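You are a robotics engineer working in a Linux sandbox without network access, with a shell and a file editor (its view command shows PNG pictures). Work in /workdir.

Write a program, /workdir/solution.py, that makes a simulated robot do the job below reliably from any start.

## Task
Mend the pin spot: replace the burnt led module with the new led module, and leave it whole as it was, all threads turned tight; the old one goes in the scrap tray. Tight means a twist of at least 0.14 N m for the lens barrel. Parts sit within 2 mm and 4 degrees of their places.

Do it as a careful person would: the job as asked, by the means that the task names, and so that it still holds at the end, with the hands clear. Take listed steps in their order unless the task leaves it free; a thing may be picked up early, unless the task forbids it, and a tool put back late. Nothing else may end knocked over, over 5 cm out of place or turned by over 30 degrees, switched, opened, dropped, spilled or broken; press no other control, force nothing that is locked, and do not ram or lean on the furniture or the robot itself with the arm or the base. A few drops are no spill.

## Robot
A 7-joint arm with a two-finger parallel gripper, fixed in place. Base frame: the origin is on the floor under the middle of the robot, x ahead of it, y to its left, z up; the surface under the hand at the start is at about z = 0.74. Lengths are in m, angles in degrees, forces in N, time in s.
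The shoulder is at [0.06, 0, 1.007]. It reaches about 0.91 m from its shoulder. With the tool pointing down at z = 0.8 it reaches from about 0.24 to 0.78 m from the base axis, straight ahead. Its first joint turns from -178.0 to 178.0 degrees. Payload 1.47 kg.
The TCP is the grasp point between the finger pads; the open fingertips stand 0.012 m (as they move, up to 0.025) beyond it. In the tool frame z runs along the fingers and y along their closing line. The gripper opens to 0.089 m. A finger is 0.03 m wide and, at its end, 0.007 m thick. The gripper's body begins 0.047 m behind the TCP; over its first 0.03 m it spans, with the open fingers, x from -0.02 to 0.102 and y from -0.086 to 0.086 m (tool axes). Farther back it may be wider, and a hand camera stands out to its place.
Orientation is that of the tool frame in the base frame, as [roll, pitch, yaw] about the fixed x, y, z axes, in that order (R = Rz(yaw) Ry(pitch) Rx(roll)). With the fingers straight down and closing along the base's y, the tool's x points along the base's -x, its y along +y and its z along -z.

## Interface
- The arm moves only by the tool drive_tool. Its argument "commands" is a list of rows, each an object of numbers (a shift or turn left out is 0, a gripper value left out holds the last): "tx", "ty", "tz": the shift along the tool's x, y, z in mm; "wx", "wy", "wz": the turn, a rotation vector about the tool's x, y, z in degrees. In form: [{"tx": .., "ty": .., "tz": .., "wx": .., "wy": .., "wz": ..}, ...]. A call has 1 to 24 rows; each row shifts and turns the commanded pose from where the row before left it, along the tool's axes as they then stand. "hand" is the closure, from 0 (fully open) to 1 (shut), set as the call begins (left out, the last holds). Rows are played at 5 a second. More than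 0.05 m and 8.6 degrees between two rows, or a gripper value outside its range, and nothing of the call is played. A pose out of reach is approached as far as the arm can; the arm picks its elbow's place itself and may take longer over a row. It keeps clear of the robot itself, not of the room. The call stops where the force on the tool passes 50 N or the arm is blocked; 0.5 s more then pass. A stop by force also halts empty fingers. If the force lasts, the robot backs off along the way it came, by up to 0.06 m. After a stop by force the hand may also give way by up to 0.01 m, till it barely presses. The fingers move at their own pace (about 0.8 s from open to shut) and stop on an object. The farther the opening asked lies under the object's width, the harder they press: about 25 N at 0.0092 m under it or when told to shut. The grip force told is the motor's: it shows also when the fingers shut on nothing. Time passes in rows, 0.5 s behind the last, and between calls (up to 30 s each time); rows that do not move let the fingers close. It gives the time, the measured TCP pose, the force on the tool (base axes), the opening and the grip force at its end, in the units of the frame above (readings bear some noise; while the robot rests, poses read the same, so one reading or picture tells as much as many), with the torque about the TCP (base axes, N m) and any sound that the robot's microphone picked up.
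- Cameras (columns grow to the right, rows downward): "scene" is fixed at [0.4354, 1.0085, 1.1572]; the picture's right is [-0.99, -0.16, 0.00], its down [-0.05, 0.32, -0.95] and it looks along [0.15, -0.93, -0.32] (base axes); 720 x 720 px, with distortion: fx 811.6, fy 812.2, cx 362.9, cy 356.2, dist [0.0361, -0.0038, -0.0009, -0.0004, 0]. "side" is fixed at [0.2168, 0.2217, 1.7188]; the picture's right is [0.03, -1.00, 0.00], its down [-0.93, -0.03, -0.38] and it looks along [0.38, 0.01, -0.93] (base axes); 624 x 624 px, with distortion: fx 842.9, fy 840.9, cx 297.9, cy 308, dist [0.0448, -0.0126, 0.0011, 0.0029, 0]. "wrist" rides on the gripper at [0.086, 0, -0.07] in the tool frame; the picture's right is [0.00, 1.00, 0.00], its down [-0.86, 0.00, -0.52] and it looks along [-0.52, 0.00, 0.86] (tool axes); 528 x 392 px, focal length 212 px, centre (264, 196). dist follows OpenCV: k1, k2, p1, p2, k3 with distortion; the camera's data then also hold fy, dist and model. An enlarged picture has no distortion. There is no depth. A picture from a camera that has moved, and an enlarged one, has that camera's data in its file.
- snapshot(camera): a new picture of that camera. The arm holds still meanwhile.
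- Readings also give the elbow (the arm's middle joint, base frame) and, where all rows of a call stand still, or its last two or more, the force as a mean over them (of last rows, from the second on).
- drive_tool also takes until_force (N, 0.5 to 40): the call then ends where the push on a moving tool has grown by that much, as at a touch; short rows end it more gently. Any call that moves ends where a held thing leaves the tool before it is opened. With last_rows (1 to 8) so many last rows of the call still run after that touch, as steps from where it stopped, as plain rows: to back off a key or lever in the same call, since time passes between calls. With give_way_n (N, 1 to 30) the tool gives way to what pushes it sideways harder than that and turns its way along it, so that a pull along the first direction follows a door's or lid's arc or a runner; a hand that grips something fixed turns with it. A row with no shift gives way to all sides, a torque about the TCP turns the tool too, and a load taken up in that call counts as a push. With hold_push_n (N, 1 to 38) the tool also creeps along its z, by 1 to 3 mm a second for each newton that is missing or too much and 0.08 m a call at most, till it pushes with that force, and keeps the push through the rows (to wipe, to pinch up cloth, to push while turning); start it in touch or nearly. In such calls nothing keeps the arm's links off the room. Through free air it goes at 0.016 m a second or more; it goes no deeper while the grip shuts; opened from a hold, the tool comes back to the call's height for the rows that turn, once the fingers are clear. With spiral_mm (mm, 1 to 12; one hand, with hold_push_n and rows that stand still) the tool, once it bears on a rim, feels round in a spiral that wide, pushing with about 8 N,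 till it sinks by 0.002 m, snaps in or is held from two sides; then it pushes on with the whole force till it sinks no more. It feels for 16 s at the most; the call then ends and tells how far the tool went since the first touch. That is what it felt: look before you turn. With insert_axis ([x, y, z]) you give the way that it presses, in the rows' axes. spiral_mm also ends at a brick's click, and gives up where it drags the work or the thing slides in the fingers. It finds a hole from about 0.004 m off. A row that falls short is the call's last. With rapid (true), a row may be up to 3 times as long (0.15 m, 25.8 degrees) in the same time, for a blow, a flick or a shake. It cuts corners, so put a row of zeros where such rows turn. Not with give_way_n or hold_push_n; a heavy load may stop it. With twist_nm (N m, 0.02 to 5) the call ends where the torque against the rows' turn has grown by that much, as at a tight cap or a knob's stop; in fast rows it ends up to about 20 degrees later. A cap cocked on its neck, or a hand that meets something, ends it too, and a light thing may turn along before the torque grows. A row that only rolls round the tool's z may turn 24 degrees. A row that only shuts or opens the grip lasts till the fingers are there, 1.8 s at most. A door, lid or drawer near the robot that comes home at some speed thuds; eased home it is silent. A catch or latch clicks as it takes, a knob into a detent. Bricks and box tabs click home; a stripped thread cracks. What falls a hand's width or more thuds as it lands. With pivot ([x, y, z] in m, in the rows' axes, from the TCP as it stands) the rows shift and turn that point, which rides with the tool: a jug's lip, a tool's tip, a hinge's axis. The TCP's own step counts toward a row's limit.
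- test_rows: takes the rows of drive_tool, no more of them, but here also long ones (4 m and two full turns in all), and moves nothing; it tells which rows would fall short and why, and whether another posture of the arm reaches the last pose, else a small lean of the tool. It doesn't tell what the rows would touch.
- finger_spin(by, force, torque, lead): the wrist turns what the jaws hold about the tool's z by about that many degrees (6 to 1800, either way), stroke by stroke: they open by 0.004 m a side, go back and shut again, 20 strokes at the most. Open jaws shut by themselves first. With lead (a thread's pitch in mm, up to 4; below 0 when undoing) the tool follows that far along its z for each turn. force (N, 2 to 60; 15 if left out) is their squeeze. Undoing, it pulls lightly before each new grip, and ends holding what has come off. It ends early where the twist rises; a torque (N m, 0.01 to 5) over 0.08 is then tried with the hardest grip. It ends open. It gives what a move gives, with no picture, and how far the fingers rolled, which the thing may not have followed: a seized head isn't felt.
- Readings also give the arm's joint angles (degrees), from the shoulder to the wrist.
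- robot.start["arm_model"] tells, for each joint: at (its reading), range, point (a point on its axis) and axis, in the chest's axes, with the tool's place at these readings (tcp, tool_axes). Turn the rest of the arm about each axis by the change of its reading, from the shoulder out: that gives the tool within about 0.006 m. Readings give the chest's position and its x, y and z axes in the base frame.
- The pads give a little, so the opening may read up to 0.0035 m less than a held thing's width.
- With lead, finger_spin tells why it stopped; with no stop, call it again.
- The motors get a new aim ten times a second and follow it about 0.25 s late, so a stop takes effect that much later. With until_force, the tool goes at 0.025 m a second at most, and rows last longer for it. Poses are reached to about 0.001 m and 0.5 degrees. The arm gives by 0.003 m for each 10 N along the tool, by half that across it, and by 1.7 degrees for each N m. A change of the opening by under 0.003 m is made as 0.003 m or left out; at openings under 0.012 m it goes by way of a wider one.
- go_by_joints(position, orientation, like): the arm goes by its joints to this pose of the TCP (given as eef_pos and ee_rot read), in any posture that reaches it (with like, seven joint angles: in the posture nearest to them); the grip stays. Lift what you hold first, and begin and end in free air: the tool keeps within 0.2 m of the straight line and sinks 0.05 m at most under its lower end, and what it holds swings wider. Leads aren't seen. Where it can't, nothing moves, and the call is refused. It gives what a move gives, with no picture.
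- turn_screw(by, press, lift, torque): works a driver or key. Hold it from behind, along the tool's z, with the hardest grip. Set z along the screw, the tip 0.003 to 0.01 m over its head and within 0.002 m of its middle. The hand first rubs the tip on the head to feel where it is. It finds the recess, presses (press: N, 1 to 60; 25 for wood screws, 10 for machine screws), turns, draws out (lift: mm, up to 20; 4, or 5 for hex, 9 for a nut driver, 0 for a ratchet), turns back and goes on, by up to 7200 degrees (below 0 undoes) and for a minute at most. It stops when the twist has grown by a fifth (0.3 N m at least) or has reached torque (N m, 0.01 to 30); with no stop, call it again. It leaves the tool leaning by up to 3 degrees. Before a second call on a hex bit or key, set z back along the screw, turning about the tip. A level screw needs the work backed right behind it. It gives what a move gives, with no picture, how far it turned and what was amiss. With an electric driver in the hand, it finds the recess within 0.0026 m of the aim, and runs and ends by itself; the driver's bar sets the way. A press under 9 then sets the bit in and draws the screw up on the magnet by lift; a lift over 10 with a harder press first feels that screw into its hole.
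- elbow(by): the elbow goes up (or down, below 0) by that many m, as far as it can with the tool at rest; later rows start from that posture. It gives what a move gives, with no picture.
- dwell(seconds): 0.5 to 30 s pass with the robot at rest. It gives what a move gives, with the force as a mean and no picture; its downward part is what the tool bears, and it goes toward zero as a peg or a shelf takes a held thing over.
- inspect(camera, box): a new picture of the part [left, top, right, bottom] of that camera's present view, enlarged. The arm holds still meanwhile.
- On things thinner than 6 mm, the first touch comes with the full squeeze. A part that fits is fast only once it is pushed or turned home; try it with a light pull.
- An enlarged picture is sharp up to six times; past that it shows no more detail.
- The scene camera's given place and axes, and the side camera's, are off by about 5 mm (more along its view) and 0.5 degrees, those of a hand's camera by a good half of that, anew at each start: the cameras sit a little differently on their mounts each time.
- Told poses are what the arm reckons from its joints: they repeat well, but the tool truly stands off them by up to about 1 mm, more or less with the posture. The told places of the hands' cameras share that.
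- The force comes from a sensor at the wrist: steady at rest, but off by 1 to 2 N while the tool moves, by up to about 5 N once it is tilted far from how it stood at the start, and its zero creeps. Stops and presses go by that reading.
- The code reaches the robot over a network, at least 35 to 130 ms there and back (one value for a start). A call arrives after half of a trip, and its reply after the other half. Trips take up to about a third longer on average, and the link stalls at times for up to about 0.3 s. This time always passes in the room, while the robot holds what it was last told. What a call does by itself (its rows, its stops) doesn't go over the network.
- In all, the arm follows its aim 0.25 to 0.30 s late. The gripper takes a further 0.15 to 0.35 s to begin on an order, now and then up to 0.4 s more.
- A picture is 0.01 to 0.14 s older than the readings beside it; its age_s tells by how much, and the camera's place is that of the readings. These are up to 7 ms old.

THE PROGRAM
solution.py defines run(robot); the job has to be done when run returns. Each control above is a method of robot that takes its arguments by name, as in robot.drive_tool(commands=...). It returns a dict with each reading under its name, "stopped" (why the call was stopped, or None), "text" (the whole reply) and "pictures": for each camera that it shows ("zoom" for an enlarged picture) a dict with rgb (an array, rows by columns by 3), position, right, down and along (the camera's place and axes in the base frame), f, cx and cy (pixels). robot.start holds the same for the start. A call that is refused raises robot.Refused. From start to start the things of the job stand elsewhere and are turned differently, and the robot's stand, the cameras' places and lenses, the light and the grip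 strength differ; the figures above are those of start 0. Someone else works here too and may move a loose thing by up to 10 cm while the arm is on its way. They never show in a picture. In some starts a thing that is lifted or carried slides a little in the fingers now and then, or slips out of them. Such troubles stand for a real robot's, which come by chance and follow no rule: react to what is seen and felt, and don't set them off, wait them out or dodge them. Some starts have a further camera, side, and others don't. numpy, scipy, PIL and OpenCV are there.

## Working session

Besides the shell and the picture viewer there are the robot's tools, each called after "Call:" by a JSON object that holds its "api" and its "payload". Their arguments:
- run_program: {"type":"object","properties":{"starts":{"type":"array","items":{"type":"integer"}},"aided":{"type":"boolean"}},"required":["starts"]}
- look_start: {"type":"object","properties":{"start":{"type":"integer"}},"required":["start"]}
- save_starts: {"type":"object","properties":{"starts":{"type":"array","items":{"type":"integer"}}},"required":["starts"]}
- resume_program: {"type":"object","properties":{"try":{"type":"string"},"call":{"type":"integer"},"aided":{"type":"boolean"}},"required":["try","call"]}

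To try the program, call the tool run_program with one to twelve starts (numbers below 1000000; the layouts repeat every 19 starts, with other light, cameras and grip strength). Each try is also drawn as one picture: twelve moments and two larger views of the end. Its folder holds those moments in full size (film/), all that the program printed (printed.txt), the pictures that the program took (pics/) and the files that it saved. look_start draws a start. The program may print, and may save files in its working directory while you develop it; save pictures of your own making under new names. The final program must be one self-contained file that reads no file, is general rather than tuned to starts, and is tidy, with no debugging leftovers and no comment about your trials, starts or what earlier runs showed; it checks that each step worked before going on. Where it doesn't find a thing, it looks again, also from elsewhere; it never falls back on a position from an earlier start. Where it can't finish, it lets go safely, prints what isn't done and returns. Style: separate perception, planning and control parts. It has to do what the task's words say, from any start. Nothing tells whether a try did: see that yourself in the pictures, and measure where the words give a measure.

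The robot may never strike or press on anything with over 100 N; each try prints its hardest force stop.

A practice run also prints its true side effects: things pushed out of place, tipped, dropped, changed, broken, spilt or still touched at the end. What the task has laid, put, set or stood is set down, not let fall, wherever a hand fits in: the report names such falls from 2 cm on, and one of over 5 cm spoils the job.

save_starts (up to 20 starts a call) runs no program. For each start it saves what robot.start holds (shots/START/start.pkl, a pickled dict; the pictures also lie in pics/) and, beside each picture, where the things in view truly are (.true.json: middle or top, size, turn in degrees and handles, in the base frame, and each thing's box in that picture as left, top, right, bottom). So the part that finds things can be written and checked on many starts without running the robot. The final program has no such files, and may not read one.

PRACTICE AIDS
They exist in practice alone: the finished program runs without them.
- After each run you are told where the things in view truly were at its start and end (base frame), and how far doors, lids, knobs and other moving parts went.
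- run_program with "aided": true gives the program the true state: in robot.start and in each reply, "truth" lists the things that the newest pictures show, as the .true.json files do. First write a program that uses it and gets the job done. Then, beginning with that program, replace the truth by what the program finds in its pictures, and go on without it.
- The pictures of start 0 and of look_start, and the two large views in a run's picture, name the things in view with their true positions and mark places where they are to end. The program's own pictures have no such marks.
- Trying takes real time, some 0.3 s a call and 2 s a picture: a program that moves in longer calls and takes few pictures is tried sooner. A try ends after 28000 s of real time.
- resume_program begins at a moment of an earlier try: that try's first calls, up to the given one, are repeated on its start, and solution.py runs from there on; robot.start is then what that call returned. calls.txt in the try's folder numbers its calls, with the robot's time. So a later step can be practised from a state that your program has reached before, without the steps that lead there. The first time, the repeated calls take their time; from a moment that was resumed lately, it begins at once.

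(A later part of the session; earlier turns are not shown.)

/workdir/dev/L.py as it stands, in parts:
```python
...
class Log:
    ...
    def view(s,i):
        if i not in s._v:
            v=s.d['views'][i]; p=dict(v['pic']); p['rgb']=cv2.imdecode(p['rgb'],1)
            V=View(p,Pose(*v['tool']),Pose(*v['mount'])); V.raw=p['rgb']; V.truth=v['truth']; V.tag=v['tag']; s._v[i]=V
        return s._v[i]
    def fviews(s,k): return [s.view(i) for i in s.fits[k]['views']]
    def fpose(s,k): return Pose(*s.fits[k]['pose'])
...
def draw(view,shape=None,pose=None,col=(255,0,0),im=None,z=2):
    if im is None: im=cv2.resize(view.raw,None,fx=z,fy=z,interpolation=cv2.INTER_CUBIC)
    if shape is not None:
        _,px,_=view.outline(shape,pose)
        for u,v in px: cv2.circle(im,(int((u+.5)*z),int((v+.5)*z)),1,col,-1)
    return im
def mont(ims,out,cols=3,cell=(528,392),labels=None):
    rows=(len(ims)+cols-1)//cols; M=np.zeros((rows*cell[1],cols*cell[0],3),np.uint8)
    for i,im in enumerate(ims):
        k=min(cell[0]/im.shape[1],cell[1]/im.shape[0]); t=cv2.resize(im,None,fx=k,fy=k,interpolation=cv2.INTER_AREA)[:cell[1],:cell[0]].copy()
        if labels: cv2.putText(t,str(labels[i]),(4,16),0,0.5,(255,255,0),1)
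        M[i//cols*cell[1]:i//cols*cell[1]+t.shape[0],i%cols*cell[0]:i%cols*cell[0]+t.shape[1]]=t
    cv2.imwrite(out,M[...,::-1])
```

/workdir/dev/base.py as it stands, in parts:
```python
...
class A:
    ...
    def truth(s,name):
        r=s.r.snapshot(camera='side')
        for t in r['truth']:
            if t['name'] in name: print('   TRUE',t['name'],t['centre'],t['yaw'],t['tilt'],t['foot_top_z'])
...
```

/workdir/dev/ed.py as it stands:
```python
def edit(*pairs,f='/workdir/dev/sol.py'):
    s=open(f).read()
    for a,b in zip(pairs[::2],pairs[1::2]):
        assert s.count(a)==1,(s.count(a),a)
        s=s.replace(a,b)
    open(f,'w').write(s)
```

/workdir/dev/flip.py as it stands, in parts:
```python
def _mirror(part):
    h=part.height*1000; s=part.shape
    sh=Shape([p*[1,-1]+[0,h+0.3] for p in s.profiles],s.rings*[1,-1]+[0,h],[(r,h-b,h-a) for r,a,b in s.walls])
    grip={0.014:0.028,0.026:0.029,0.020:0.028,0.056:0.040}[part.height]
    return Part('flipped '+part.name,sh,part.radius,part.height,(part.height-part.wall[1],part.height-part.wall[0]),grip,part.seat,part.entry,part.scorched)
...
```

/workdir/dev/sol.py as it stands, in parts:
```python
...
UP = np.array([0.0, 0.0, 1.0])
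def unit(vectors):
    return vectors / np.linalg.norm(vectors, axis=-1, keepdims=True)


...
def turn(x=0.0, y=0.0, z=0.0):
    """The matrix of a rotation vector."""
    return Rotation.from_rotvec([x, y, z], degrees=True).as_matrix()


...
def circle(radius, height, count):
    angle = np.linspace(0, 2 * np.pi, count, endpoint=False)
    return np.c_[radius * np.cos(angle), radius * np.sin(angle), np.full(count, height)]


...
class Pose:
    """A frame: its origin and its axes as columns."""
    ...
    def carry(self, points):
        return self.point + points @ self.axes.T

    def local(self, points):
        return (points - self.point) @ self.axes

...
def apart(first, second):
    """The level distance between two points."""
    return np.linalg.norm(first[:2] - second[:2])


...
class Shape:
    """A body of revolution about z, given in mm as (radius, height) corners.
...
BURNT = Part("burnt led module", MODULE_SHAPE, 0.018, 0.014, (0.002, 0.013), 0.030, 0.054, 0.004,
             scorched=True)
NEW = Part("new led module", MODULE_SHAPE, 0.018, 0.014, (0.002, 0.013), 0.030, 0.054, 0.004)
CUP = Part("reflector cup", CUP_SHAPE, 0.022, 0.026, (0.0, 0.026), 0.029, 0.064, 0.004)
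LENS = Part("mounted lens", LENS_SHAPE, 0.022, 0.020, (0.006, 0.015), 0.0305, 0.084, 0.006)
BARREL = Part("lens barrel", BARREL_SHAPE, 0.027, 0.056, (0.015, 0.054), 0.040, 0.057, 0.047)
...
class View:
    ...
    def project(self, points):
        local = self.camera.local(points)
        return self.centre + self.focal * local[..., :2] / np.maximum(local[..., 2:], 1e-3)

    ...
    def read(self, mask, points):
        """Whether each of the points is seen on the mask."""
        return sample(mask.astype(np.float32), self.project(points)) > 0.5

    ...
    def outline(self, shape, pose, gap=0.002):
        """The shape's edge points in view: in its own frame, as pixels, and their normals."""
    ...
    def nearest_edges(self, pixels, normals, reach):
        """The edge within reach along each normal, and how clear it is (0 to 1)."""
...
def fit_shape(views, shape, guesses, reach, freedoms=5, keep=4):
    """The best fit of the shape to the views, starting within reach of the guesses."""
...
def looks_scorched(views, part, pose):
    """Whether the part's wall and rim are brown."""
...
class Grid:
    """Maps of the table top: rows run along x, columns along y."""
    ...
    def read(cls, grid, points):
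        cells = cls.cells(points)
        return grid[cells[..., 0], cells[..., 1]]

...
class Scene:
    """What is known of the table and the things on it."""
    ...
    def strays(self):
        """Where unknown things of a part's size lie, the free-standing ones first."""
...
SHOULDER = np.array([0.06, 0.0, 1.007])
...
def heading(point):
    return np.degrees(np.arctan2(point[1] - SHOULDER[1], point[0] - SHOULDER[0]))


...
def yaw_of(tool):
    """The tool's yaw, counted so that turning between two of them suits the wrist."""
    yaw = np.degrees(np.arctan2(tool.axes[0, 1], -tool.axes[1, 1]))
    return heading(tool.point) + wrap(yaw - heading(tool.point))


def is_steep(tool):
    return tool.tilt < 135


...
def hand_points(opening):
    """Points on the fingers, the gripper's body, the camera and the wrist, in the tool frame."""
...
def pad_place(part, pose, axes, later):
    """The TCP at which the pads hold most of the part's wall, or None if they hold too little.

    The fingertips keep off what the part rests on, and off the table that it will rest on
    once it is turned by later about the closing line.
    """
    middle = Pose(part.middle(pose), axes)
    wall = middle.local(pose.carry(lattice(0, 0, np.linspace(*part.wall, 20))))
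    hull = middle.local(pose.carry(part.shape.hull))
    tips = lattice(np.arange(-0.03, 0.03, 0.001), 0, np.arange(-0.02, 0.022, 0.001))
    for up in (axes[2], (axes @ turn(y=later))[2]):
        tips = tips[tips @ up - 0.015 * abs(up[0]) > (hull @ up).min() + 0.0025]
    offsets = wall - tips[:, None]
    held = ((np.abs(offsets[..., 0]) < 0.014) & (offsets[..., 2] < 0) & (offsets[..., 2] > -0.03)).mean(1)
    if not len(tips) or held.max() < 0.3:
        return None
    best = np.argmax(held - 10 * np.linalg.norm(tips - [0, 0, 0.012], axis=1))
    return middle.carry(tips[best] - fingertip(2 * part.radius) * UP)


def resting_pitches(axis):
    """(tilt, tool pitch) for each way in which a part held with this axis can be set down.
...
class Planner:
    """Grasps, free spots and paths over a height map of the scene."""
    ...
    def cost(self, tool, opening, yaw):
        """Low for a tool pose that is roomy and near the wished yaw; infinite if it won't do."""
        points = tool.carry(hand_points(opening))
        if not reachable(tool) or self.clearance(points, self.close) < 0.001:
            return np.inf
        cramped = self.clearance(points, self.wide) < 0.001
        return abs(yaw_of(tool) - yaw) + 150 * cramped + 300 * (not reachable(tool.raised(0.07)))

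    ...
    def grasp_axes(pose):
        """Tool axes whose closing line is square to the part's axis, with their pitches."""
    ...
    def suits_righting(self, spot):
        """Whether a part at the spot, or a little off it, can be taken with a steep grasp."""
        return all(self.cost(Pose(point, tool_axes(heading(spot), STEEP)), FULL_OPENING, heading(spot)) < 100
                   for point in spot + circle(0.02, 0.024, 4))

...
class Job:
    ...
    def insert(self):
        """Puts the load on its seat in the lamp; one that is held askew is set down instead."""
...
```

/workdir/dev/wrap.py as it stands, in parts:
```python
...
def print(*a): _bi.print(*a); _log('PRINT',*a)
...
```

View /workdir/runs/013_start6/film.png

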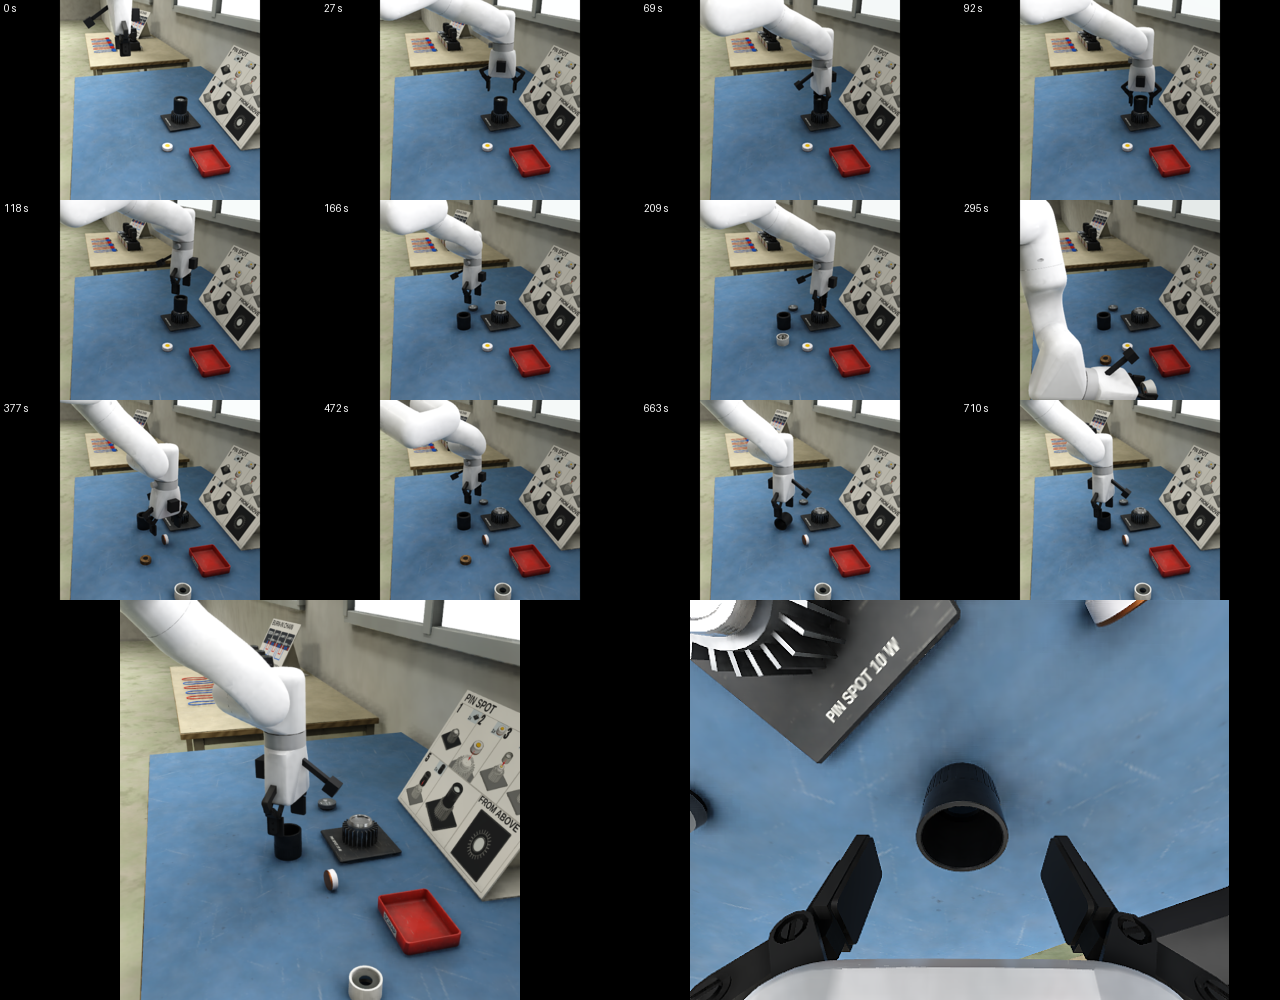

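```bash
cd /workdir; grep -n "mounted lens" runs/013_start6/trace.txt | cut -c1-150; grep -A8 "STAGE mounted lens 0" runs/013_start6/trace.txt | cut -c1-280;  grep -A16 "STAGE reflector cup 0" runs/013_start3/trace.txt | cut -c1-280; grep "TRUE refl" runs/013_start3/trace.txt | tail -3; grep -A4 "STAGE new led module 1" runs/013_start6/trace.txt | cut -c1-250
cat > /tmp/a.py <<'EOF'
import sys; sys.path.insert(0,'/workdir/dev')
from L import *
l=Log('013_start6')
ims=[]
for k in (23,38,28): ims+=[v.raw for v in l.fviews(k)]
l=Log('013_start3')
for k in (24,29): ims+=[v.raw for v in l.fviews(k)][:3]
ims+=[l.fviews(28)[0].raw,l.fviews(38)[0].raw]
l=Log('013_start6');ims[8:12]=[v.raw for v in l.fviews(21)]
mont(ims,'/workdir/v/a.png',4,(450,334))
EOF
python /tmp/a.py
```

```text
4:      TRUE mounted lens [0.64, 0.25, 0.834] foot 0.824 yaw -90.0 tilt 0
106:      TRUE mounted lens [0.64, 0.25, 0.846] foot 0.836 yaw -90.0 tilt 0
108:      TRUE mounted lens [0.604, 0.354, 0.765] foot 0.755 yaw -86.0 tilt 0
110:      TRUE mounted lens [0.565, 0.39, 0.761] foot 0.75 yaw -86.0 tilt 0
113:      TRUE mounted lens [0.564, 0.39, 0.758] foot 0.748 yaw -86.0 tilt 0
115:      TRUE mounted lens [0.565, 0.39, 0.75] foot 0.74 yaw -86.0 tilt 0
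308:      TRUE mounted lens [0.629, 0.437, 0.75] foot 0.74 yaw -83.0 tilt 0
321:STAGE mounted lens 0 [0.6291 0.4366 0.7595] [ 0.0057 -0.0036 -1.    ]
325:TROUBLE the fingers met something on their way to the flipped mounted lens
326:PRINT the fingers met something on their way to the flipped mounted lens
STAGE mounted lens 0 [0.6291 0.4366 0.7595] [ 0.0057 -0.0036 -1.    ]
271 follow_route<travel<pick 3 {'hand': 0.33} 502.5 [0.6254, 0.4276, 0.8149] [-179.9, 0.0, 67.6] F [0.1, -0.6, 0.0] Tz 0.0 w 0.0603 0.0   J [37.5, 62.2, -1.0, 46.4, 1.0, 71.4, -30.9]
272 follow_route<travel<pick 15 {'hand': 0.33} 506.1 [0.6255, 0.4279, 0.7885] [179.1, -65.2, 68.2] F [0.2, -1.1, -1.2] Tz 0.15 w 0.0603 0.2   J [-19.4, 82.2, 68.3, 104.1, 13.7, -14.3, -95.2]
273 pick 5 {'until_force': 5} 507.8 [0.6266, 0.4281, 0.7678] [178.5, -65.1, 68.8] F [0.0, -1.1, -1.7] Tz 0.13 w 0.0603 0.0  ['the forearm leant on something, up to 15 N'] J [-18.9, 85.4, 67.7, 102.4, 11.6, -14.4, -96.2]
TROUBLE the fingers met something on their way to the flipped mounted lens
PRINT the fingers met something on their way to the flipped mounted lens
274 follow_route<travel<look_at 16 {'hand': 0.0} 511.6 [0.6258, 0.4276, 0.8147] [179.9, 0.2, 67.4] F [0.1, -0.7, 0.2] Tz 0.0 w 0.0888 0.1  ['the forearm leant on something, up to 10 N'] J [39.2, 62.7, -5.0, 45.6, 4.4, 72.0, -31.9]
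275 follow_route<travel<look_at 16 {'hand': 0.0} 515.4 [0.4444, 0.0456, 0.7986] [-179.9, 0.2, 136.8] F [0.3, -0.5, 0.0] Tz -0.01 w 0.0888 0.1   J [8.4, 2.7, -1.5, 145.9, -0.2, 31.4, -129.8]
   FIT 34 check<locate MODULE_SHAPE q 0.82 [0.4451 0.0452 0.7399] tilt 0.2 off [-0.1 -0.   0.2] rel [-0.6  0.3 58.7]
STAGE reflector cup 0 [0.5046 0.2997 0.7662] [-0.0045  0.002  -1.    ]
146 follow_route<travel<pick 24 {'hand': 0.33} 250.4 [0.4911, 0.2984, 0.8161] [-179.9, 0.0, 22.7] F [-0.3, 0.2, 0.2] Tz 0.02 w 0.0597 0.0   J [68.6, 26.7, -36.4, 114.2, 22.0, 45.9, -3.2]
147 follow_route<travel<pick 5 {'hand': 0.33} 252.1 [0.4894, 0.2986, 0.8166] [-179.8, 0.0, 4.2] F [0.1, 0.3, 0.0] Tz 0.01 w 0.0597 0.1   J [72.9, 28.0, -41.1, 114.4, 25.4, 46.6, 13.0]
148 follow_route<travel<pick 15 {'hand': 0.33} 255.7 [0.4892, 0.2982, 0.7965] [180.0, -64.9, 4.1] F [-0.4, 0.0, 0.0] Tz 0.0 w 0.0597 0.1   J [106.8, 62.1, -48.5, 141.5, 41.1, -34.8, 42.2]
149 pick 7 {'until_force': 5} 257.7 [0.489, 0.2989, 0.7662] [180.0, -64.9, 4.1] F [-0.5, -0.1, 0.1] Tz 0.03 w 0.0597 0.0   J [104.6, 67.0, -45.0, 138.6, 42.6, -36.2, 44.4]
150 pick 1 {'hand': 0.73} 259.1 [0.4889, 0.2989, 0.7663] [179.9, -64.9, 4.1] F [-0.6, -0.2, 0.2] Tz 0.03 w 0.0441 27.5   J [104.6, 66.9, -45.0, 138.6, 42.6, -36.1, 44.4]
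151 pick 4 {'until_force': 6} 260.8 [0.4892, 0.2983, 0.7778] [179.9, -64.9, 4.1] F [-0.5, 0.0, -0.6] Tz 0.0 w 0.0441 27.5   J [105.2, 64.9, -46.1, 139.7, 42.1, -35.7, 43.4]
      TRUE reflector cup [0.505, 0.299, 0.765] foot 0.752 yaw -84.0 tilt 0
HELD [0.0066 0.0003 0.0143] [-0.9074 -0.0031  0.4203]
152 follow_route<travel<set_down 16  264.7 [0.4888, 0.2992, 0.8286] [179.8, 0.2, 4.0] F [-0.2, 0.3, 0.0] Tz 0.0 w 0.0441 27.7   J [73.1, 26.5, -41.3, 113.8, 23.1, 48.4, 15.0]
      TRUE reflector cup [0.483, 0.298, 0.809] foot 0.783 yaw -85.0 tilt 65
153 follow_route<travel<set_down 24  269.5 [0.5122, -0.064, 0.7928] [-179.7, 20.2, 2.1] F [-0.3, -0.1, -0.3] Tz 0.0 w 0.0236 0.0 stopped in row 22: the held thing left the tool; the commanded pose is  J [33.7, 36.0, -45.9, 109.1, 22.8, 67.3, -25.9]
      TRUE reflector cup [0.477, -0.009, 0.753] foot 0.74 yaw -61.0 tilt 0
TROUBLE the part slipped out of the fingers
PRINT the part slipped out of the fingers
154  24 {'until_force': 3} 273.0 [0.5128, -0.0639, 0.7689] [-179.8, 20.1, 2.0] F [-0.8, 0.1, 0.6] Tz 0.01 w 0.0236 0.0 stopped in row 14: the force on the tool changed by as much as was ask  J [32.3, 38.5, -43.9, 109.4, 24.4, 64.5, -26.5]
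155 release 1 {'hand': 0.38} 274.4 [0.5128, -0.0639, 0.7688] [-179.8, 20.1, 2.0] F [-0.7, 0.0, 0.1] Tz 0.01 w 0.0547 0.0   J [32.3, 38.5, -43.9, 109.4, 24.4, 64.5, -26.5]
      TRUE reflector cup [0.505, 0.299, 0.765] foot 0.752 yaw -84.0 tilt 0
      TRUE reflector cup [0.483, 0.298, 0.809] foot 0.783 yaw -85.0 tilt 65
      TRUE reflector cup [0.477, -0.009, 0.753] foot 0.74 yaw -61.0 tilt 0
STAGE new led module 1 [0.5409 0.1216 0.7586] [-0.9978 -0.0667 -0.0024]
212 follow_route<travel<pick 14 {'hand': 0.42} 389.8 [0.5345, 0.1212, 0.804] [179.9, -0.1, 3.9] F [0.4, -0.6, 0.2] Tz 0.0 w 0.0519 0.1   J [20.2, 17.8, -6.0, 123.8, 2.7, 38.5, 8.5]
213 pick 7 {'until_force': 5} 391.8 [0.534, 0.1213, 0.7707] [179.9, -0.1, 3.8] F [0.5, -0.5, 0.2] Tz 0.0 w 0.0519 0.2   J [19.9, 22.0, -5.4, 124.4, 3.4, 33.6, 8.1]
214 pick 1 {'hand': 0.82} 393.0 [0.5338, 0.1212, 0.7706] [179.9, -0.1, 3.9] F [0.3, -0.6, 0.3] Tz 0.0 w 0.0351 27.9   J [19.9, 22.0, -5.5, 124.4, 3.4, 33.6, 8.1]
215 pick 4 {'until_force': 6} 394.4 [0.5344, 0.1209, 0.7827] [179.9, -0.2, 3.8] F [0.4, -0.5, -0.3] Tz 0.0 w 0.0351 28.5   J [19.9, 20.5, -5.6, 124.2, 3.2, 35.3, 8.3]
```

View /workdir/v/a.png

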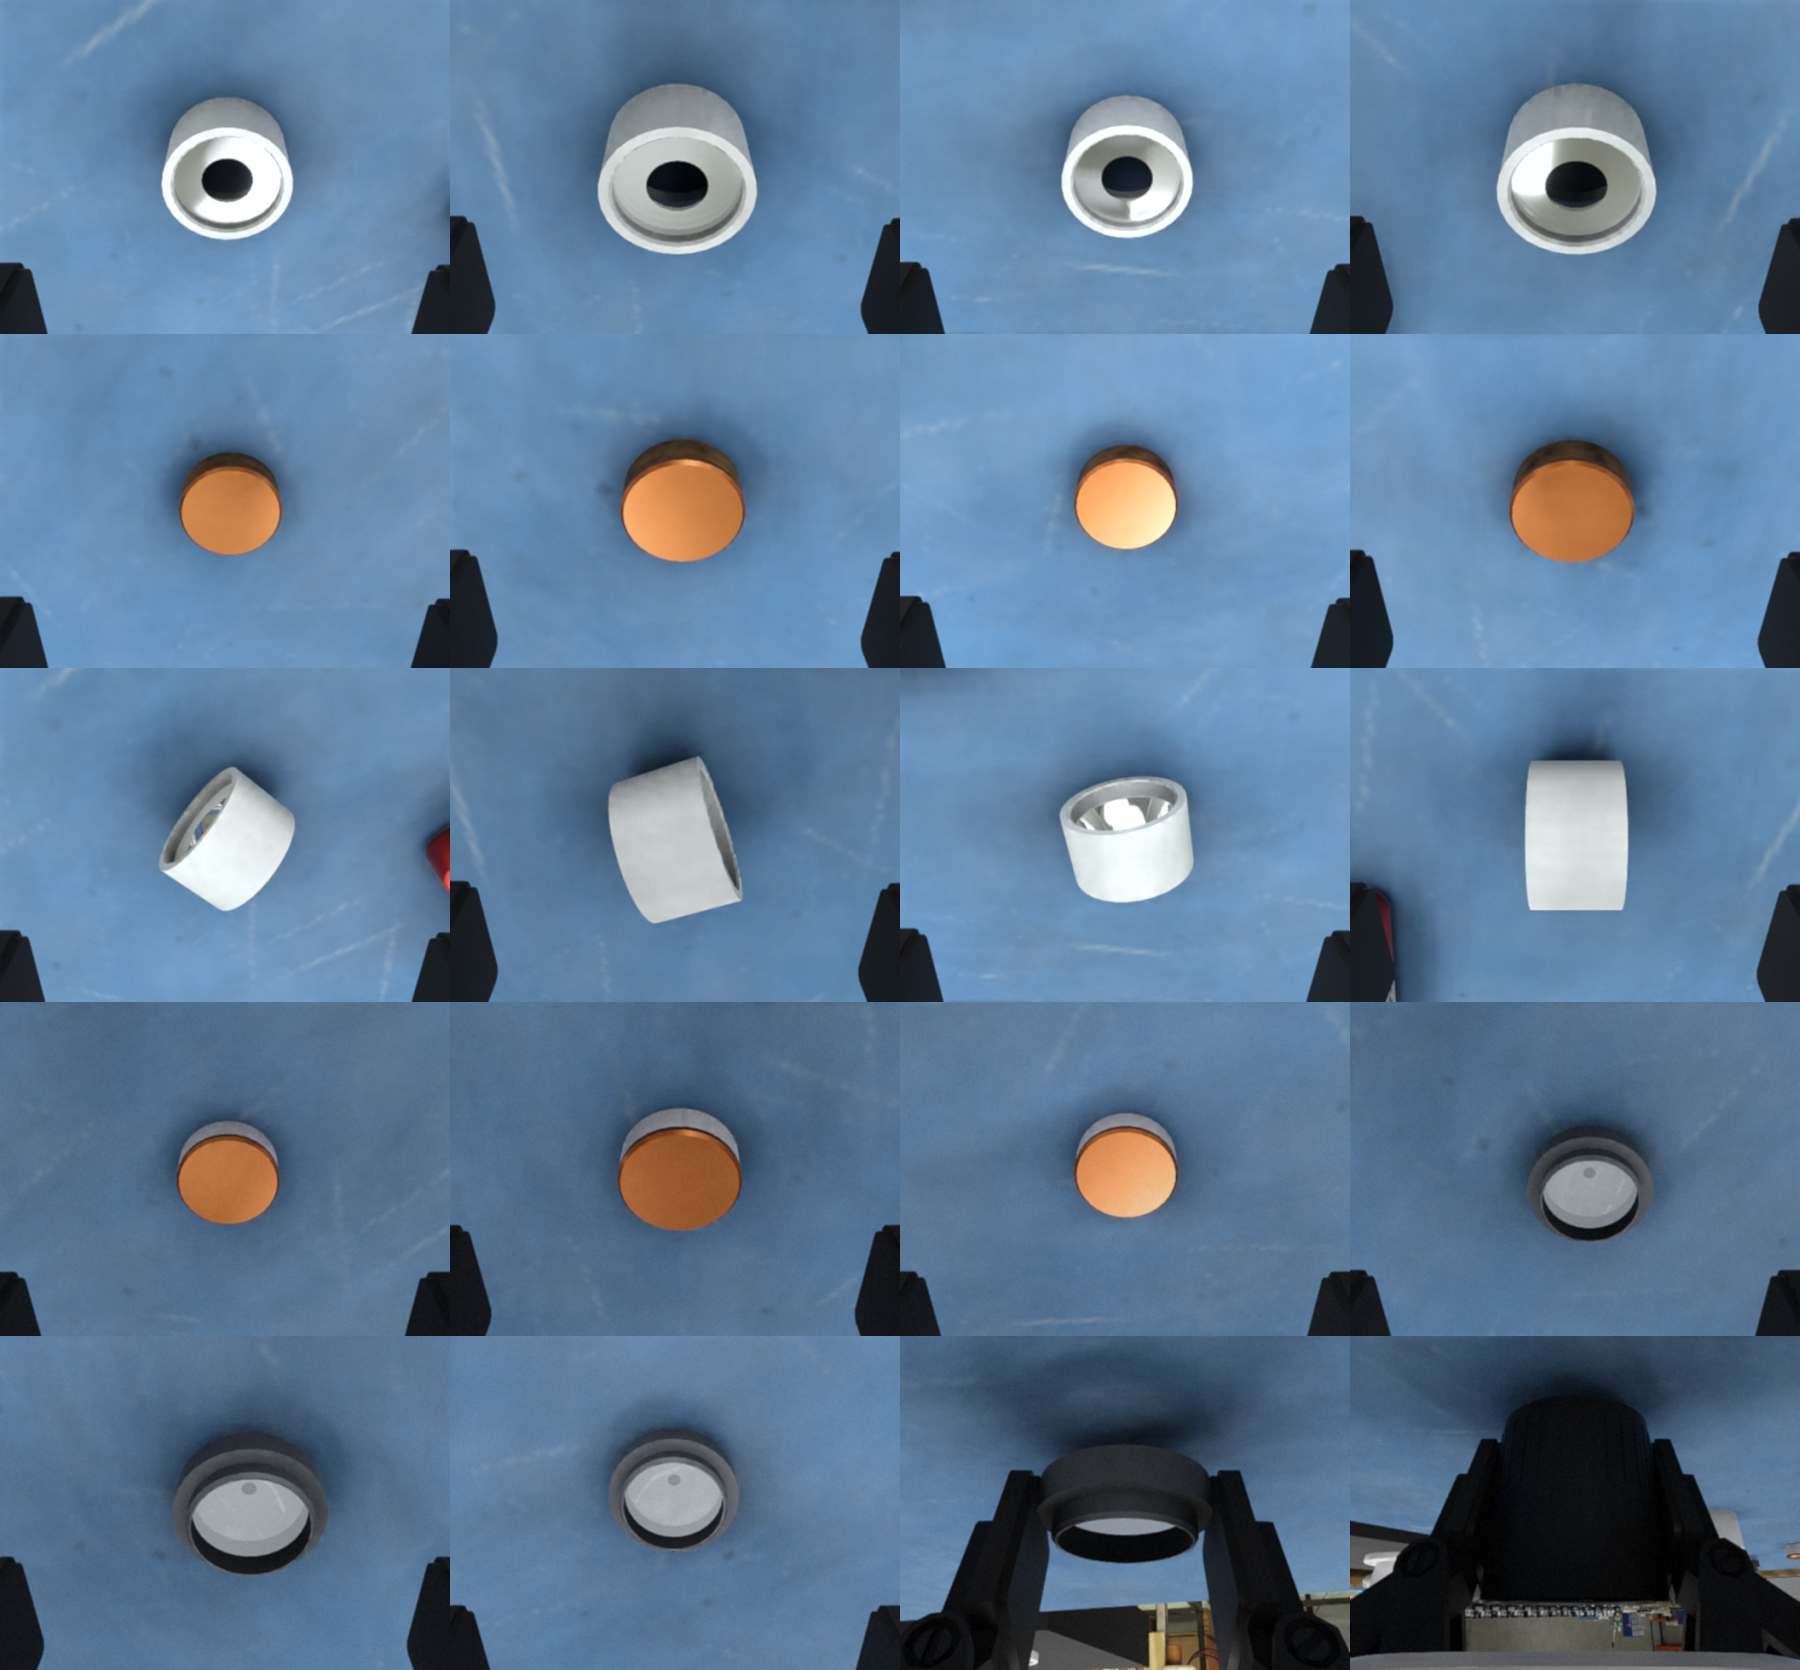

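```bash
cd /workdir/dev; cat > /tmp/e.py <<'EOF'
import sys; sys.path.insert(0,'/workdir/dev')
from ed import edit
edit('''STEEP = 65 ''','''STEEP = 62 ''','PITCH_RANGE = (-28, 68) ','PITCH_RANGE = (-33, 63) ',
'''def reachable(tool):
    """Whether the arm's wrist can stand where this pose of the tool needs it."""
    spin = abs(yaw_of(tool) - heading(tool.point))
    outward = turn(z=heading(tool.point))[:, 0]
    wrist = tool.point - 0.247 * tool.axis - 0.076 * unit(outward - (outward @ tool.axis) * tool.axis)
    return 0.23 < np.linalg.norm(wrist - SHOULDER) < 0.64 and spin < (35 if is_steep(tool) else 163)
''','''def wrist_of(tool):
    """Where the arm's wrist stands for this pose of the tool."""
    outward = turn(z=heading(tool.point))[:, 0]
    return tool.point - 0.247 * tool.axis - 0.076 * unit(outward - (outward @ tool.axis) * tool.axis)


def reachable(tool):
    """Whether the arm gets there; for a steep tool, with the forearm well over the table."""
    spin = abs(yaw_of(tool) - heading(tool.point))
    if is_steep(tool):
        return 0.42 < apart(tool.point, SHOULDER) < 0.59 and spin < 22
    return 0.23 < np.linalg.norm(wrist_of(tool) - SHOULDER) < 0.64 and spin < 163
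''',
'''        points = tool.carry(hand_points(opening))
        if not reach''','''        housing = wrist_of(tool) + np.vstack([circle(0.02, -0.05, 8), circle(0.055, -0.025, 16)])
        points = np.vstack([tool.carry(hand_points(opening)), housing])
        if not reach''')
EOF
python /tmp/e.py; cat > /tmp/a.py <<'EOF'
import sys; sys.path.insert(0,'/workdir/dev')
from L import *
sc=Scene(0.74); sc.lamp=Pose([.64,.25,.74]); sc.tray=Pose([.632,-.018,.74],turn(z=90)); sc.unseen[:]=False
sc.parts={BARREL:Pose([.49,.255,.74]),BURNT:Pose([.445,.045,.74]),LENS:Pose([.565,.39,.74])}
ax=np.array([-0.9978,-0.0667,-0.0024]); pose=Pose([0.5409,0.1216,0.7586],Rotation.align_vectors([ax],[UP])[0].as_matrix())
p=Planner(sc)
for axes,pitch in p.grasp_axes(pose):
    axis=pose.axis@axes
    for tilt,later in resting_pitches(axis):
        pt=pad_place(NEW,pose,axes,later-pitch)
        if pt is not None:
            t=Pose(pt,axes); P=t.carry(hand_points(.052)); c=P[:,2]-.74-Grid.read(p.close,P)
            print(pitch,tilt,round(later),pt,p.cost(t,0.052,135),reachable(t),c.min(),t.local(P[c.argmin()]))
print(p.suits_righting(np.array([.535,.12,.74])))
EOF
python /tmp/a.py
```

```text
0 90 0 [0.5339 0.1211 0.7709] inf False 0.008603200499693764 [-0.015   0.026   0.0223]
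-20 90 -20 [0.5294 0.1208 0.7711] inf False 0.005014458615151263 [0.015  0.026  0.0223]
20 90 20 [0.5375 0.1214 0.7714] inf False 0.005356478758477001 [-0.015   0.026   0.0223]
40 90 40 [0.5422 0.1217 0.7716] inf False 0.004879971360798319 [-0.015   0.026   0.0223]
62 90 62 [0.5451 0.1219 0.7679] inf False 0.004241446314355191 [-0.015   0.026   0.0223]
62 180 -28 [0.5576 0.1227 0.7678] inf False 0.004107947947846524 [-0.015   0.026   0.0223]
0 90 0 [0.5339 0.1211 0.7709] 131.17563504398166 True 0.008603200499693764 [-0.015   0.026   0.0223]
-20 90 -20 [0.5375 0.1214 0.7714] 131.17563504398166 True 0.00535647875847689 [0.015  0.026  0.0223]
20 90 20 [0.5294 0.1208 0.7711] 131.17563504398166 True 0.005014458615151263 [-0.015   0.026   0.0223]
40 90 40 [0.5256 0.1206 0.7716] 131.17563504398166 True 0.004879971360798319 [-0.015   0.026   0.0223]
62 0 -28 [0.5098 0.1195 0.7692] 131.17563504398166 True 0.005460367103491293 [-0.015   0.026   0.0223]
62 90 62 [0.5227 0.1204 0.7679] 131.17563504398166 True 0.004241446314355191 [-0.015   0.026   0.0223]
True
```

```bash
cd /workdir/dev; cat >> /tmp/a.py <<'EOF'
l=Log('013_start6')
sc.clutter=np.unpackbits(l.d['maps'][4]['clutter']).reshape(Grid.SHAPE)>0
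print(np.round(sc.strays(),3))
exec(open('/workdir/dev/flip.py').read().split('def _main')[0]); F=_mirror(NEW)
sc.parts[CUP]=Pose([.505,-.12,.74])
p=Planner(sc)
for axes,pitch in p.grasp_axes(pose):
    axis=pose.axis@axes
    for tilt,later in resting_pitches(axis):
        pt=pad_place(F,pose,axes,later-pitch)
        if pt is not None and tilt==0:
            t=Pose(pt,axes); P=t.carry(hand_points(.052)); c=P[:,2]-.74-Grid.read(p.close,P)
            print(pitch,tilt,round(later),pt,p.cost(t,0.052,135),reachable(t),c.min(),t.local(P[c.argmin()]),P[c.argmin()])
EOF
python /tmp/a.py | tail -8; grep MAP ../runs/013_start6/trace.txt | cut -c1-250
```

```text
20 90 20 [0.5294 0.1208 0.7711] 131.17563504398166 True 0.005014458615151263 [-0.015   0.026   0.0223]
40 90 40 [0.5256 0.1206 0.7716] 131.17563504398166 True 0.004879971360798319 [-0.015   0.026   0.0223]
62 0 -28 [0.5098 0.1195 0.7692] 131.17563504398166 True 0.005460367103491293 [-0.015   0.026   0.0223]
62 90 62 [0.5227 0.1204 0.7679] 131.17563504398166 True 0.004241446314355191 [-0.015   0.026   0.0223]
True
[[ 0.672 -0.394  0.74 ]
 [ 0.273 -0.46   0.74 ]
 [ 1.074 -0.061  0.74 ]]
   MAP 0 lamp [0.64 0.25 0.74] tray [ 0.63 -0.02  0.74] parts ['burnt', 'reflector', 'mounted', 'lens'] strays [[0.533, 0.09], [1.079, 0.725], [0.672, -0.393], [0.263, -0.457], [1.031, 0.586]]
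   MAP 1 lamp [0.6399 0.2502 0.74  ] tray [ 0.63 -0.02  0.74] parts ['burnt', 'reflector', 'mounted', 'lens', 'new'] strays [[0.672, -0.393], [1.078, -0.092], [0.266, -0.459], [0.773, 0.012]]
   MAP 2 lamp [0.6399 0.2502 0.74  ] tray [ 0.63 -0.02  0.74] parts ['burnt', 'reflector', 'mounted', 'new', 'lens'] strays [[1.078, -0.109], [0.675, -0.398], [0.265, -0.461], [0.772, 0.011]]
   MAP 3 lamp [0.6399 0.2502 0.74  ] tray [ 0.63 -0.02  0.74] parts ['burnt', 'reflector', 'new', 'lens', 'mounted'] strays [[0.674, -0.395], [1.076, -0.072], [0.268, -0.459], [0.772, 0.009]]
   MAP 4 lamp [0.6399 0.2502 0.74  ] tray [ 0.63 -0.02  0.74] parts ['burnt', 'new', 'lens', 'mounted', 'reflector'] strays [[0.672, -0.394], [0.273, -0.46], [1.074, -0.061]]
   MAP 5 lamp [0.6399 0.2502 0.74  ] tray [ 0.63 -0.02  0.74] parts ['lens', 'burnt', 'flipped', 'flipped'] strays [[0.633, 0.441], [0.674, -0.397], [0.268, -0.46], [0.771, 0.01]]
```

```bash
cd /workdir/dev; sed -i 's/held.max() < 0.3/held.max() < 0.2/' sol.py; cat > rings.py <<'EOF'
import sys; sys.path.insert(0,'/workdir/dev')
from L import *
S=dict(
 module=Shape([[(0,0),(17,0),(18,1),(18,13),(17.1,14),(0,14)]],[(17,0),(18,1),(18,3),(18,13),(17.1,14),(7.6,14.3)],[(18,1,13)]),
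 cup=Shape([[(18.5,0),(22,0),(22,26),(19,26),(19,20),(8.5,4),(18.5,4)]],[(22,0),(18.5,0),(8.5,4),(22,26),(19,26),(19,20),(18.5,4)],[(22.1,0,26)]),
 lens=Shape([[(0,7),(17,7),(17,0),(18,0),(18,6),(22,6),(22,15.2),(16.6,15.2),(0,20)]],[(18,0),(17,7),(18,6),(22,6),(22,15.3),(16.6,15.2)],[(22,6,15),(18,0,6)]),
 barrel=Shape([[(23.8,0),(27,0),(27,54.5),(26,55.7),(19.35,55.7),(19.35,49),(23.8,49)]],[(23.8,0),(26.9,.3),(26,55.7),(27,54.5),(19.35,55.7)],[(27.2,2,54)]),
 body=Shape([[(0,0),(41,0),(41,50),(27,50),(27,51),(22,51),(22,58),(18.5,58),(18.5,54),(0,54)]],[(22,58),(18.5,58),(18.5,54),(27,51),(22,51)],[]))
S['burnt']=Shape(S['module'].profiles,S['module'].rings.copy(),S['module'].walls)
H=dict(module=.014,burnt=.014,cup=.026,lens=.020,barrel=.056)
items=[]
for run in ('012_start2','012_start6','013_start3','013_start6'):
    l=Log(run)
    for k,f in enumerate(l.fits):
        if f['q']<0.6 or f['tag'].startswith(('calib','look_at_load')): continue
        r=np.array(f['raw'][0][0]); R,h=r[:,0].max(),np.ptp(r[:,1])
        name='barrel' if R>26 else 'module' if R<19 else 'cup' if h>24 else 'lens'
        pose=l.fpose(k); views=l.fviews(k)
        if f['shape']=='STACK': pose=pose@Pose(H[name]*UP,turn(y=180))
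        if name=='module' and looks_scorched(views,BURNT,pose): name='burnt'
        fr=5
        if pose.tilt<8:
            z=min((.74,.794,.804,.824,.791,.797),key=lambda z:abs(z-pose.point[2])); pose=Pose(np.r_[pose.point[:2],z]); fr=2
        elif pose.tilt>172: pose=Pose(np.r_[pose.point[:2],.74+H[name]],turn(y=180)); fr=2
        items.append([name,views,pose,fr,run,k])
    ids=[i for i,v in enumerate(l.d['views']) if v['tag']=='look_at'][:3]
    t=l.view(ids[0]).truth['pin spot body']['centre']
    items.append(['body',[l.view(i) for i in ids],Pose([t[0],t[1],.74]),2,run,-1])
def refit():
    for it in items:
        f=fit_shape(it[1],S[it[0]],[it[2]],0.003,it[3]); it[2]=f.pose; it[6:]=[f.quality]
if __name__=='__main__':
  for rep in range(4):
    if rep: refit()
    else:
        for it in items:
            if it[0]!='body': it[2]=fit_shape(it[1],S[it[0]],[it[2]],0.003,it[3]).pose
    for name,sh in S.items():
        out=[]
        for j,(r,h) in enumerate(sh.rings):
            one=Shape(sh.profiles,[(r,h)],[]); A=[];b=[];w=[]
            for it in items:
                if it[0]!=name: continue
                for v in it[1]:
                    P,px,n=v.outline(one,it[2])
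                    if len(P)<3: continue
                    q,c=v.nearest_edges(px,n,[5,3,2.5,2][rep])
                    dr=((v.project(it[2].carry(P+unit(P*[1,1,0])*1e-3))-px)*n).sum(1); dh=((v.project(it[2].carry(P+UP*1e-3))-px)*n).sum(1)
                    A.append(np.c_[dr,dh]); b.append(((q-px)*n).sum(1)); w.append(c)
            A,b,w=np.vstack(A),np.concatenate(b),np.concatenate(w)
            x=least_squares(lambda x:np.r_[w*(A@x-b),x*1.0],[0,0],loss='cauchy',f_scale=.6).x
            sh.rings[j]+=x; out.append('(%.2f, %.2f) n%d m%.2f'%(*sh.rings[j],len(b),np.mean(w*(np.abs(A@x-b)<1.2))))
        if rep==3: print(name,' | '.join(out))
  ims=[];lab=[]
  for it in items:
    if it[2].tilt>10 or it[0]=='body': print(it[0],it[4],it[5],'tilt %.0f q %.2f'%(it[2].tilt,it[6]))
  it=[i for i in items if i[0]=='body']
  mont([draw(i[1][k],S['body'],i[2],z=3)[150:1000,300:1300] for i,k in ((it[0],0),(it[1],1),(it[2],2),(it[3],0))],'/workdir/v/a.png',2,(800,680))
EOF
python rings.py
```

```text
Traceback (most recent call last):
  File "/workdir/dev/rings.py", line 50, in <module>
    A,b,w=np.vstack(A),np.concatenate(b),np.concatenate(w)
          ~~~~~~~~~^^^
ValueError: need at least one array to concatenate
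```

View /workdir/v/a.png

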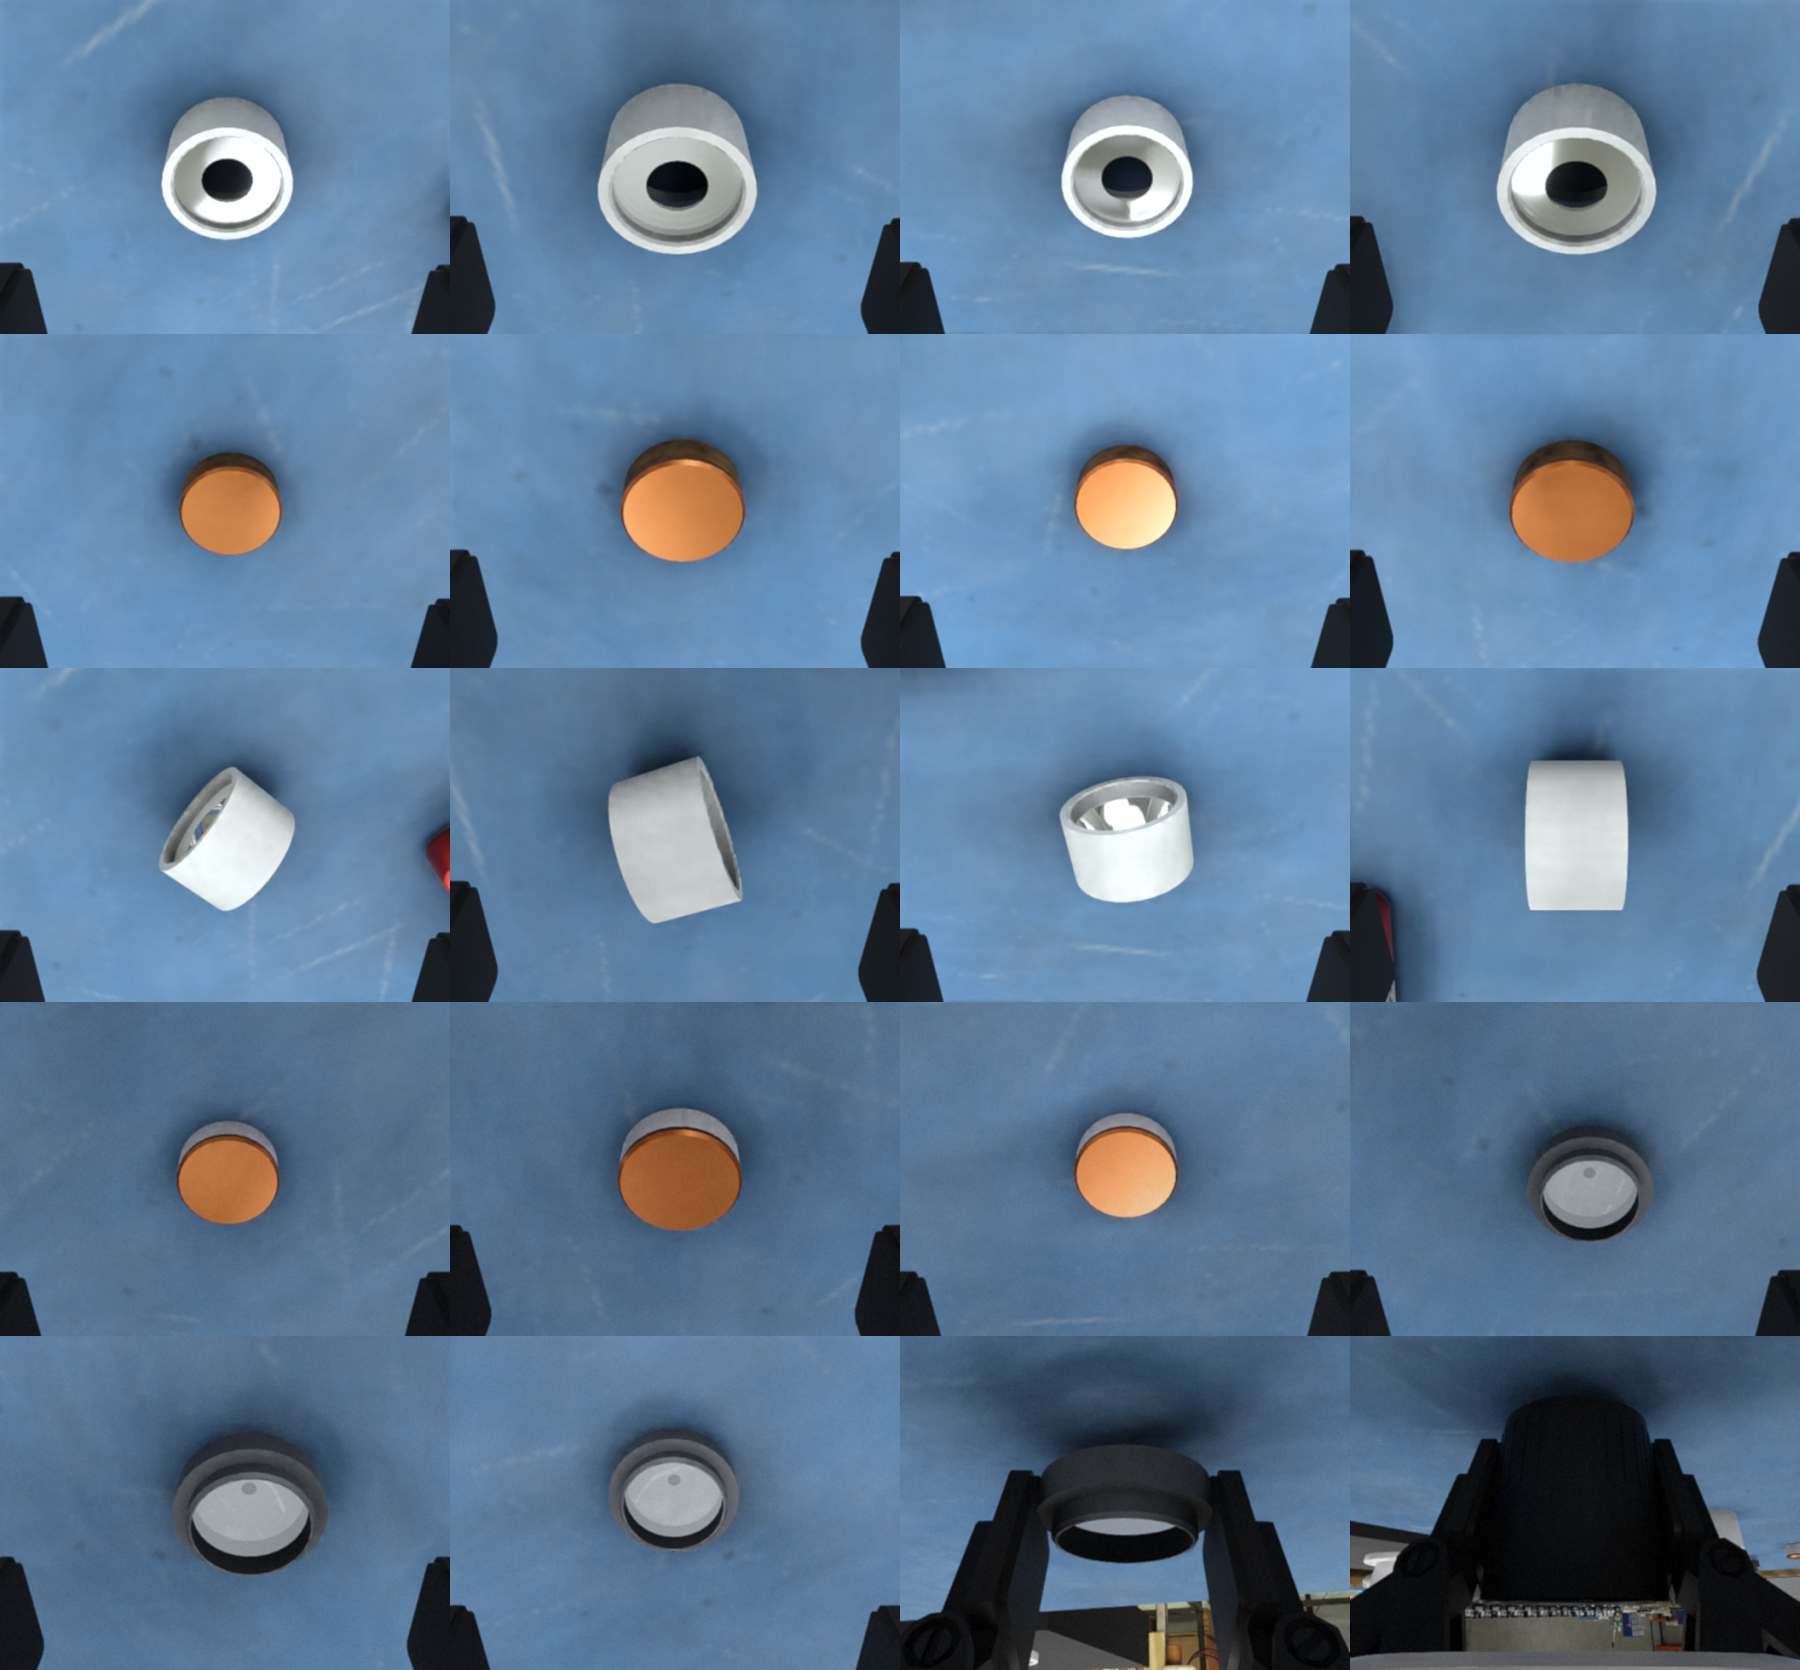

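```bash
cd /workdir/dev; sed -i 's/            A,b,w=np.vstack(A)/            if not A: out.append("(%.2f,%.2f) hidden"%(r,h)); continue\n            A,b,w=np.vstack(A)/' rings.py; python rings.py && cp ../v/a.png ../v/b.png
```

```text
module (16.87, 0.01) n1506 m0.87 | (17.94, 0.88) n1646 m0.72 | (17.99, 2.85) n1461 m0.93 | (18.08, 13.20) n1940 m0.61 | (17.06, 14.12) n2044 m0.85 | (7.91, 14.32) n736 m0.95
cup (22.05, -0.34) n813 m0.92 | (18.40, 0.90) n192 m0.71 | (8.77, 4.08) n371 m0.57 | (22.08, 26.00) n1132 m0.96 | (18.87, 26.28) n885 m0.73 | (18.67, 19.12) n434 m0.62 | (18.37, 3.86) n156 m0.79
lens (16.43, 0.05) n537 m0.78 | (16.92,7.95) hidden | (17.76, 6.17) n239 m0.73 | (21.89, 6.11) n1225 m0.85 | (21.97, 15.17) n1865 m0.92 | (16.58, 15.02) n1027 m0.91
barrel (24.02, 0.03) n1444 m0.54 | (26.88, 0.57) n1725 m0.80 | (25.96, 55.67) n1991 m0.87 | (26.92, 54.68) n2203 m0.82 | (19.26, 55.67) n1496 m0.85
body (22.21, 58.24) n828 m0.80 | (18.85, 58.63) n708 m0.70 | (18.78,52.97) hidden | (27.12, 50.30) n605 m0.74 | (22.02,48.81) hidden
burnt (17.04, -0.14) n637 m0.82 | (17.89, 0.83) n941 m0.77 | (17.93, 2.77) n700 m0.50 | (18.00, 12.86) n1095 m0.81 | (17.04, 13.99) n907 m0.81 | (8.09, 14.24) n392 m0.92
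barrel 012_start2 21 tilt 90 q 0.67
module 012_start2 25 tilt 90 q 0.83
module 012_start2 27 tilt 90 q 0.82
module 012_start2 29 tilt 90 q 0.81
module 012_start2 31 tilt 90 q 0.81
lens 012_start2 34 tilt 90 q 0.83
lens 012_start2 36 tilt 90 q 0.83
lens 012_start2 38 tilt 90 q 0.83
lens 012_start2 40 tilt 90 q 0.83
body 012_start2 -1 tilt 0 q 0.82
barrel 012_start6 21 tilt 90 q 0.68
module 012_start6 25 tilt 90 q 0.76
module 012_start6 27 tilt 90 q 0.80
module 012_start6 29 tilt 90 q 0.79
module 012_start6 31 tilt 90 q 0.80
body 012_start6 -1 tilt 0 q 0.71
module 013_start3 22 tilt 90 q 0.66
module 013_start3 24 tilt 180 q 0.79
lens 013_start3 27 tilt 90 q 0.80
lens 013_start3 29 tilt 180 q 0.87
burnt 013_start3 32 tilt 90 q 0.75
burnt 013_start3 34 tilt 180 q 0.74
barrel 013_start3 37 tilt 90 q 0.69
barrel 013_start3 39 tilt 180 q 0.71
body 013_start3 -1 tilt 0 q 0.67
cup 013_start6 21 tilt 90 q 0.76
cup 013_start6 23 tilt 180 q 0.82
module 013_start6 26 tilt 90 q 0.83
module 013_start6 28 tilt 90 q 0.78
module 013_start6 30 tilt 90 q 0.79
burnt 013_start6 36 tilt 90 q 0.68
burnt 013_start6 38 tilt 180 q 0.78
barrel 013_start6 41 tilt 90 q 0.72
barrel 013_start6 43 tilt 180 q 0.77
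body 013_start6 -1 tilt 0 q 0.79
```

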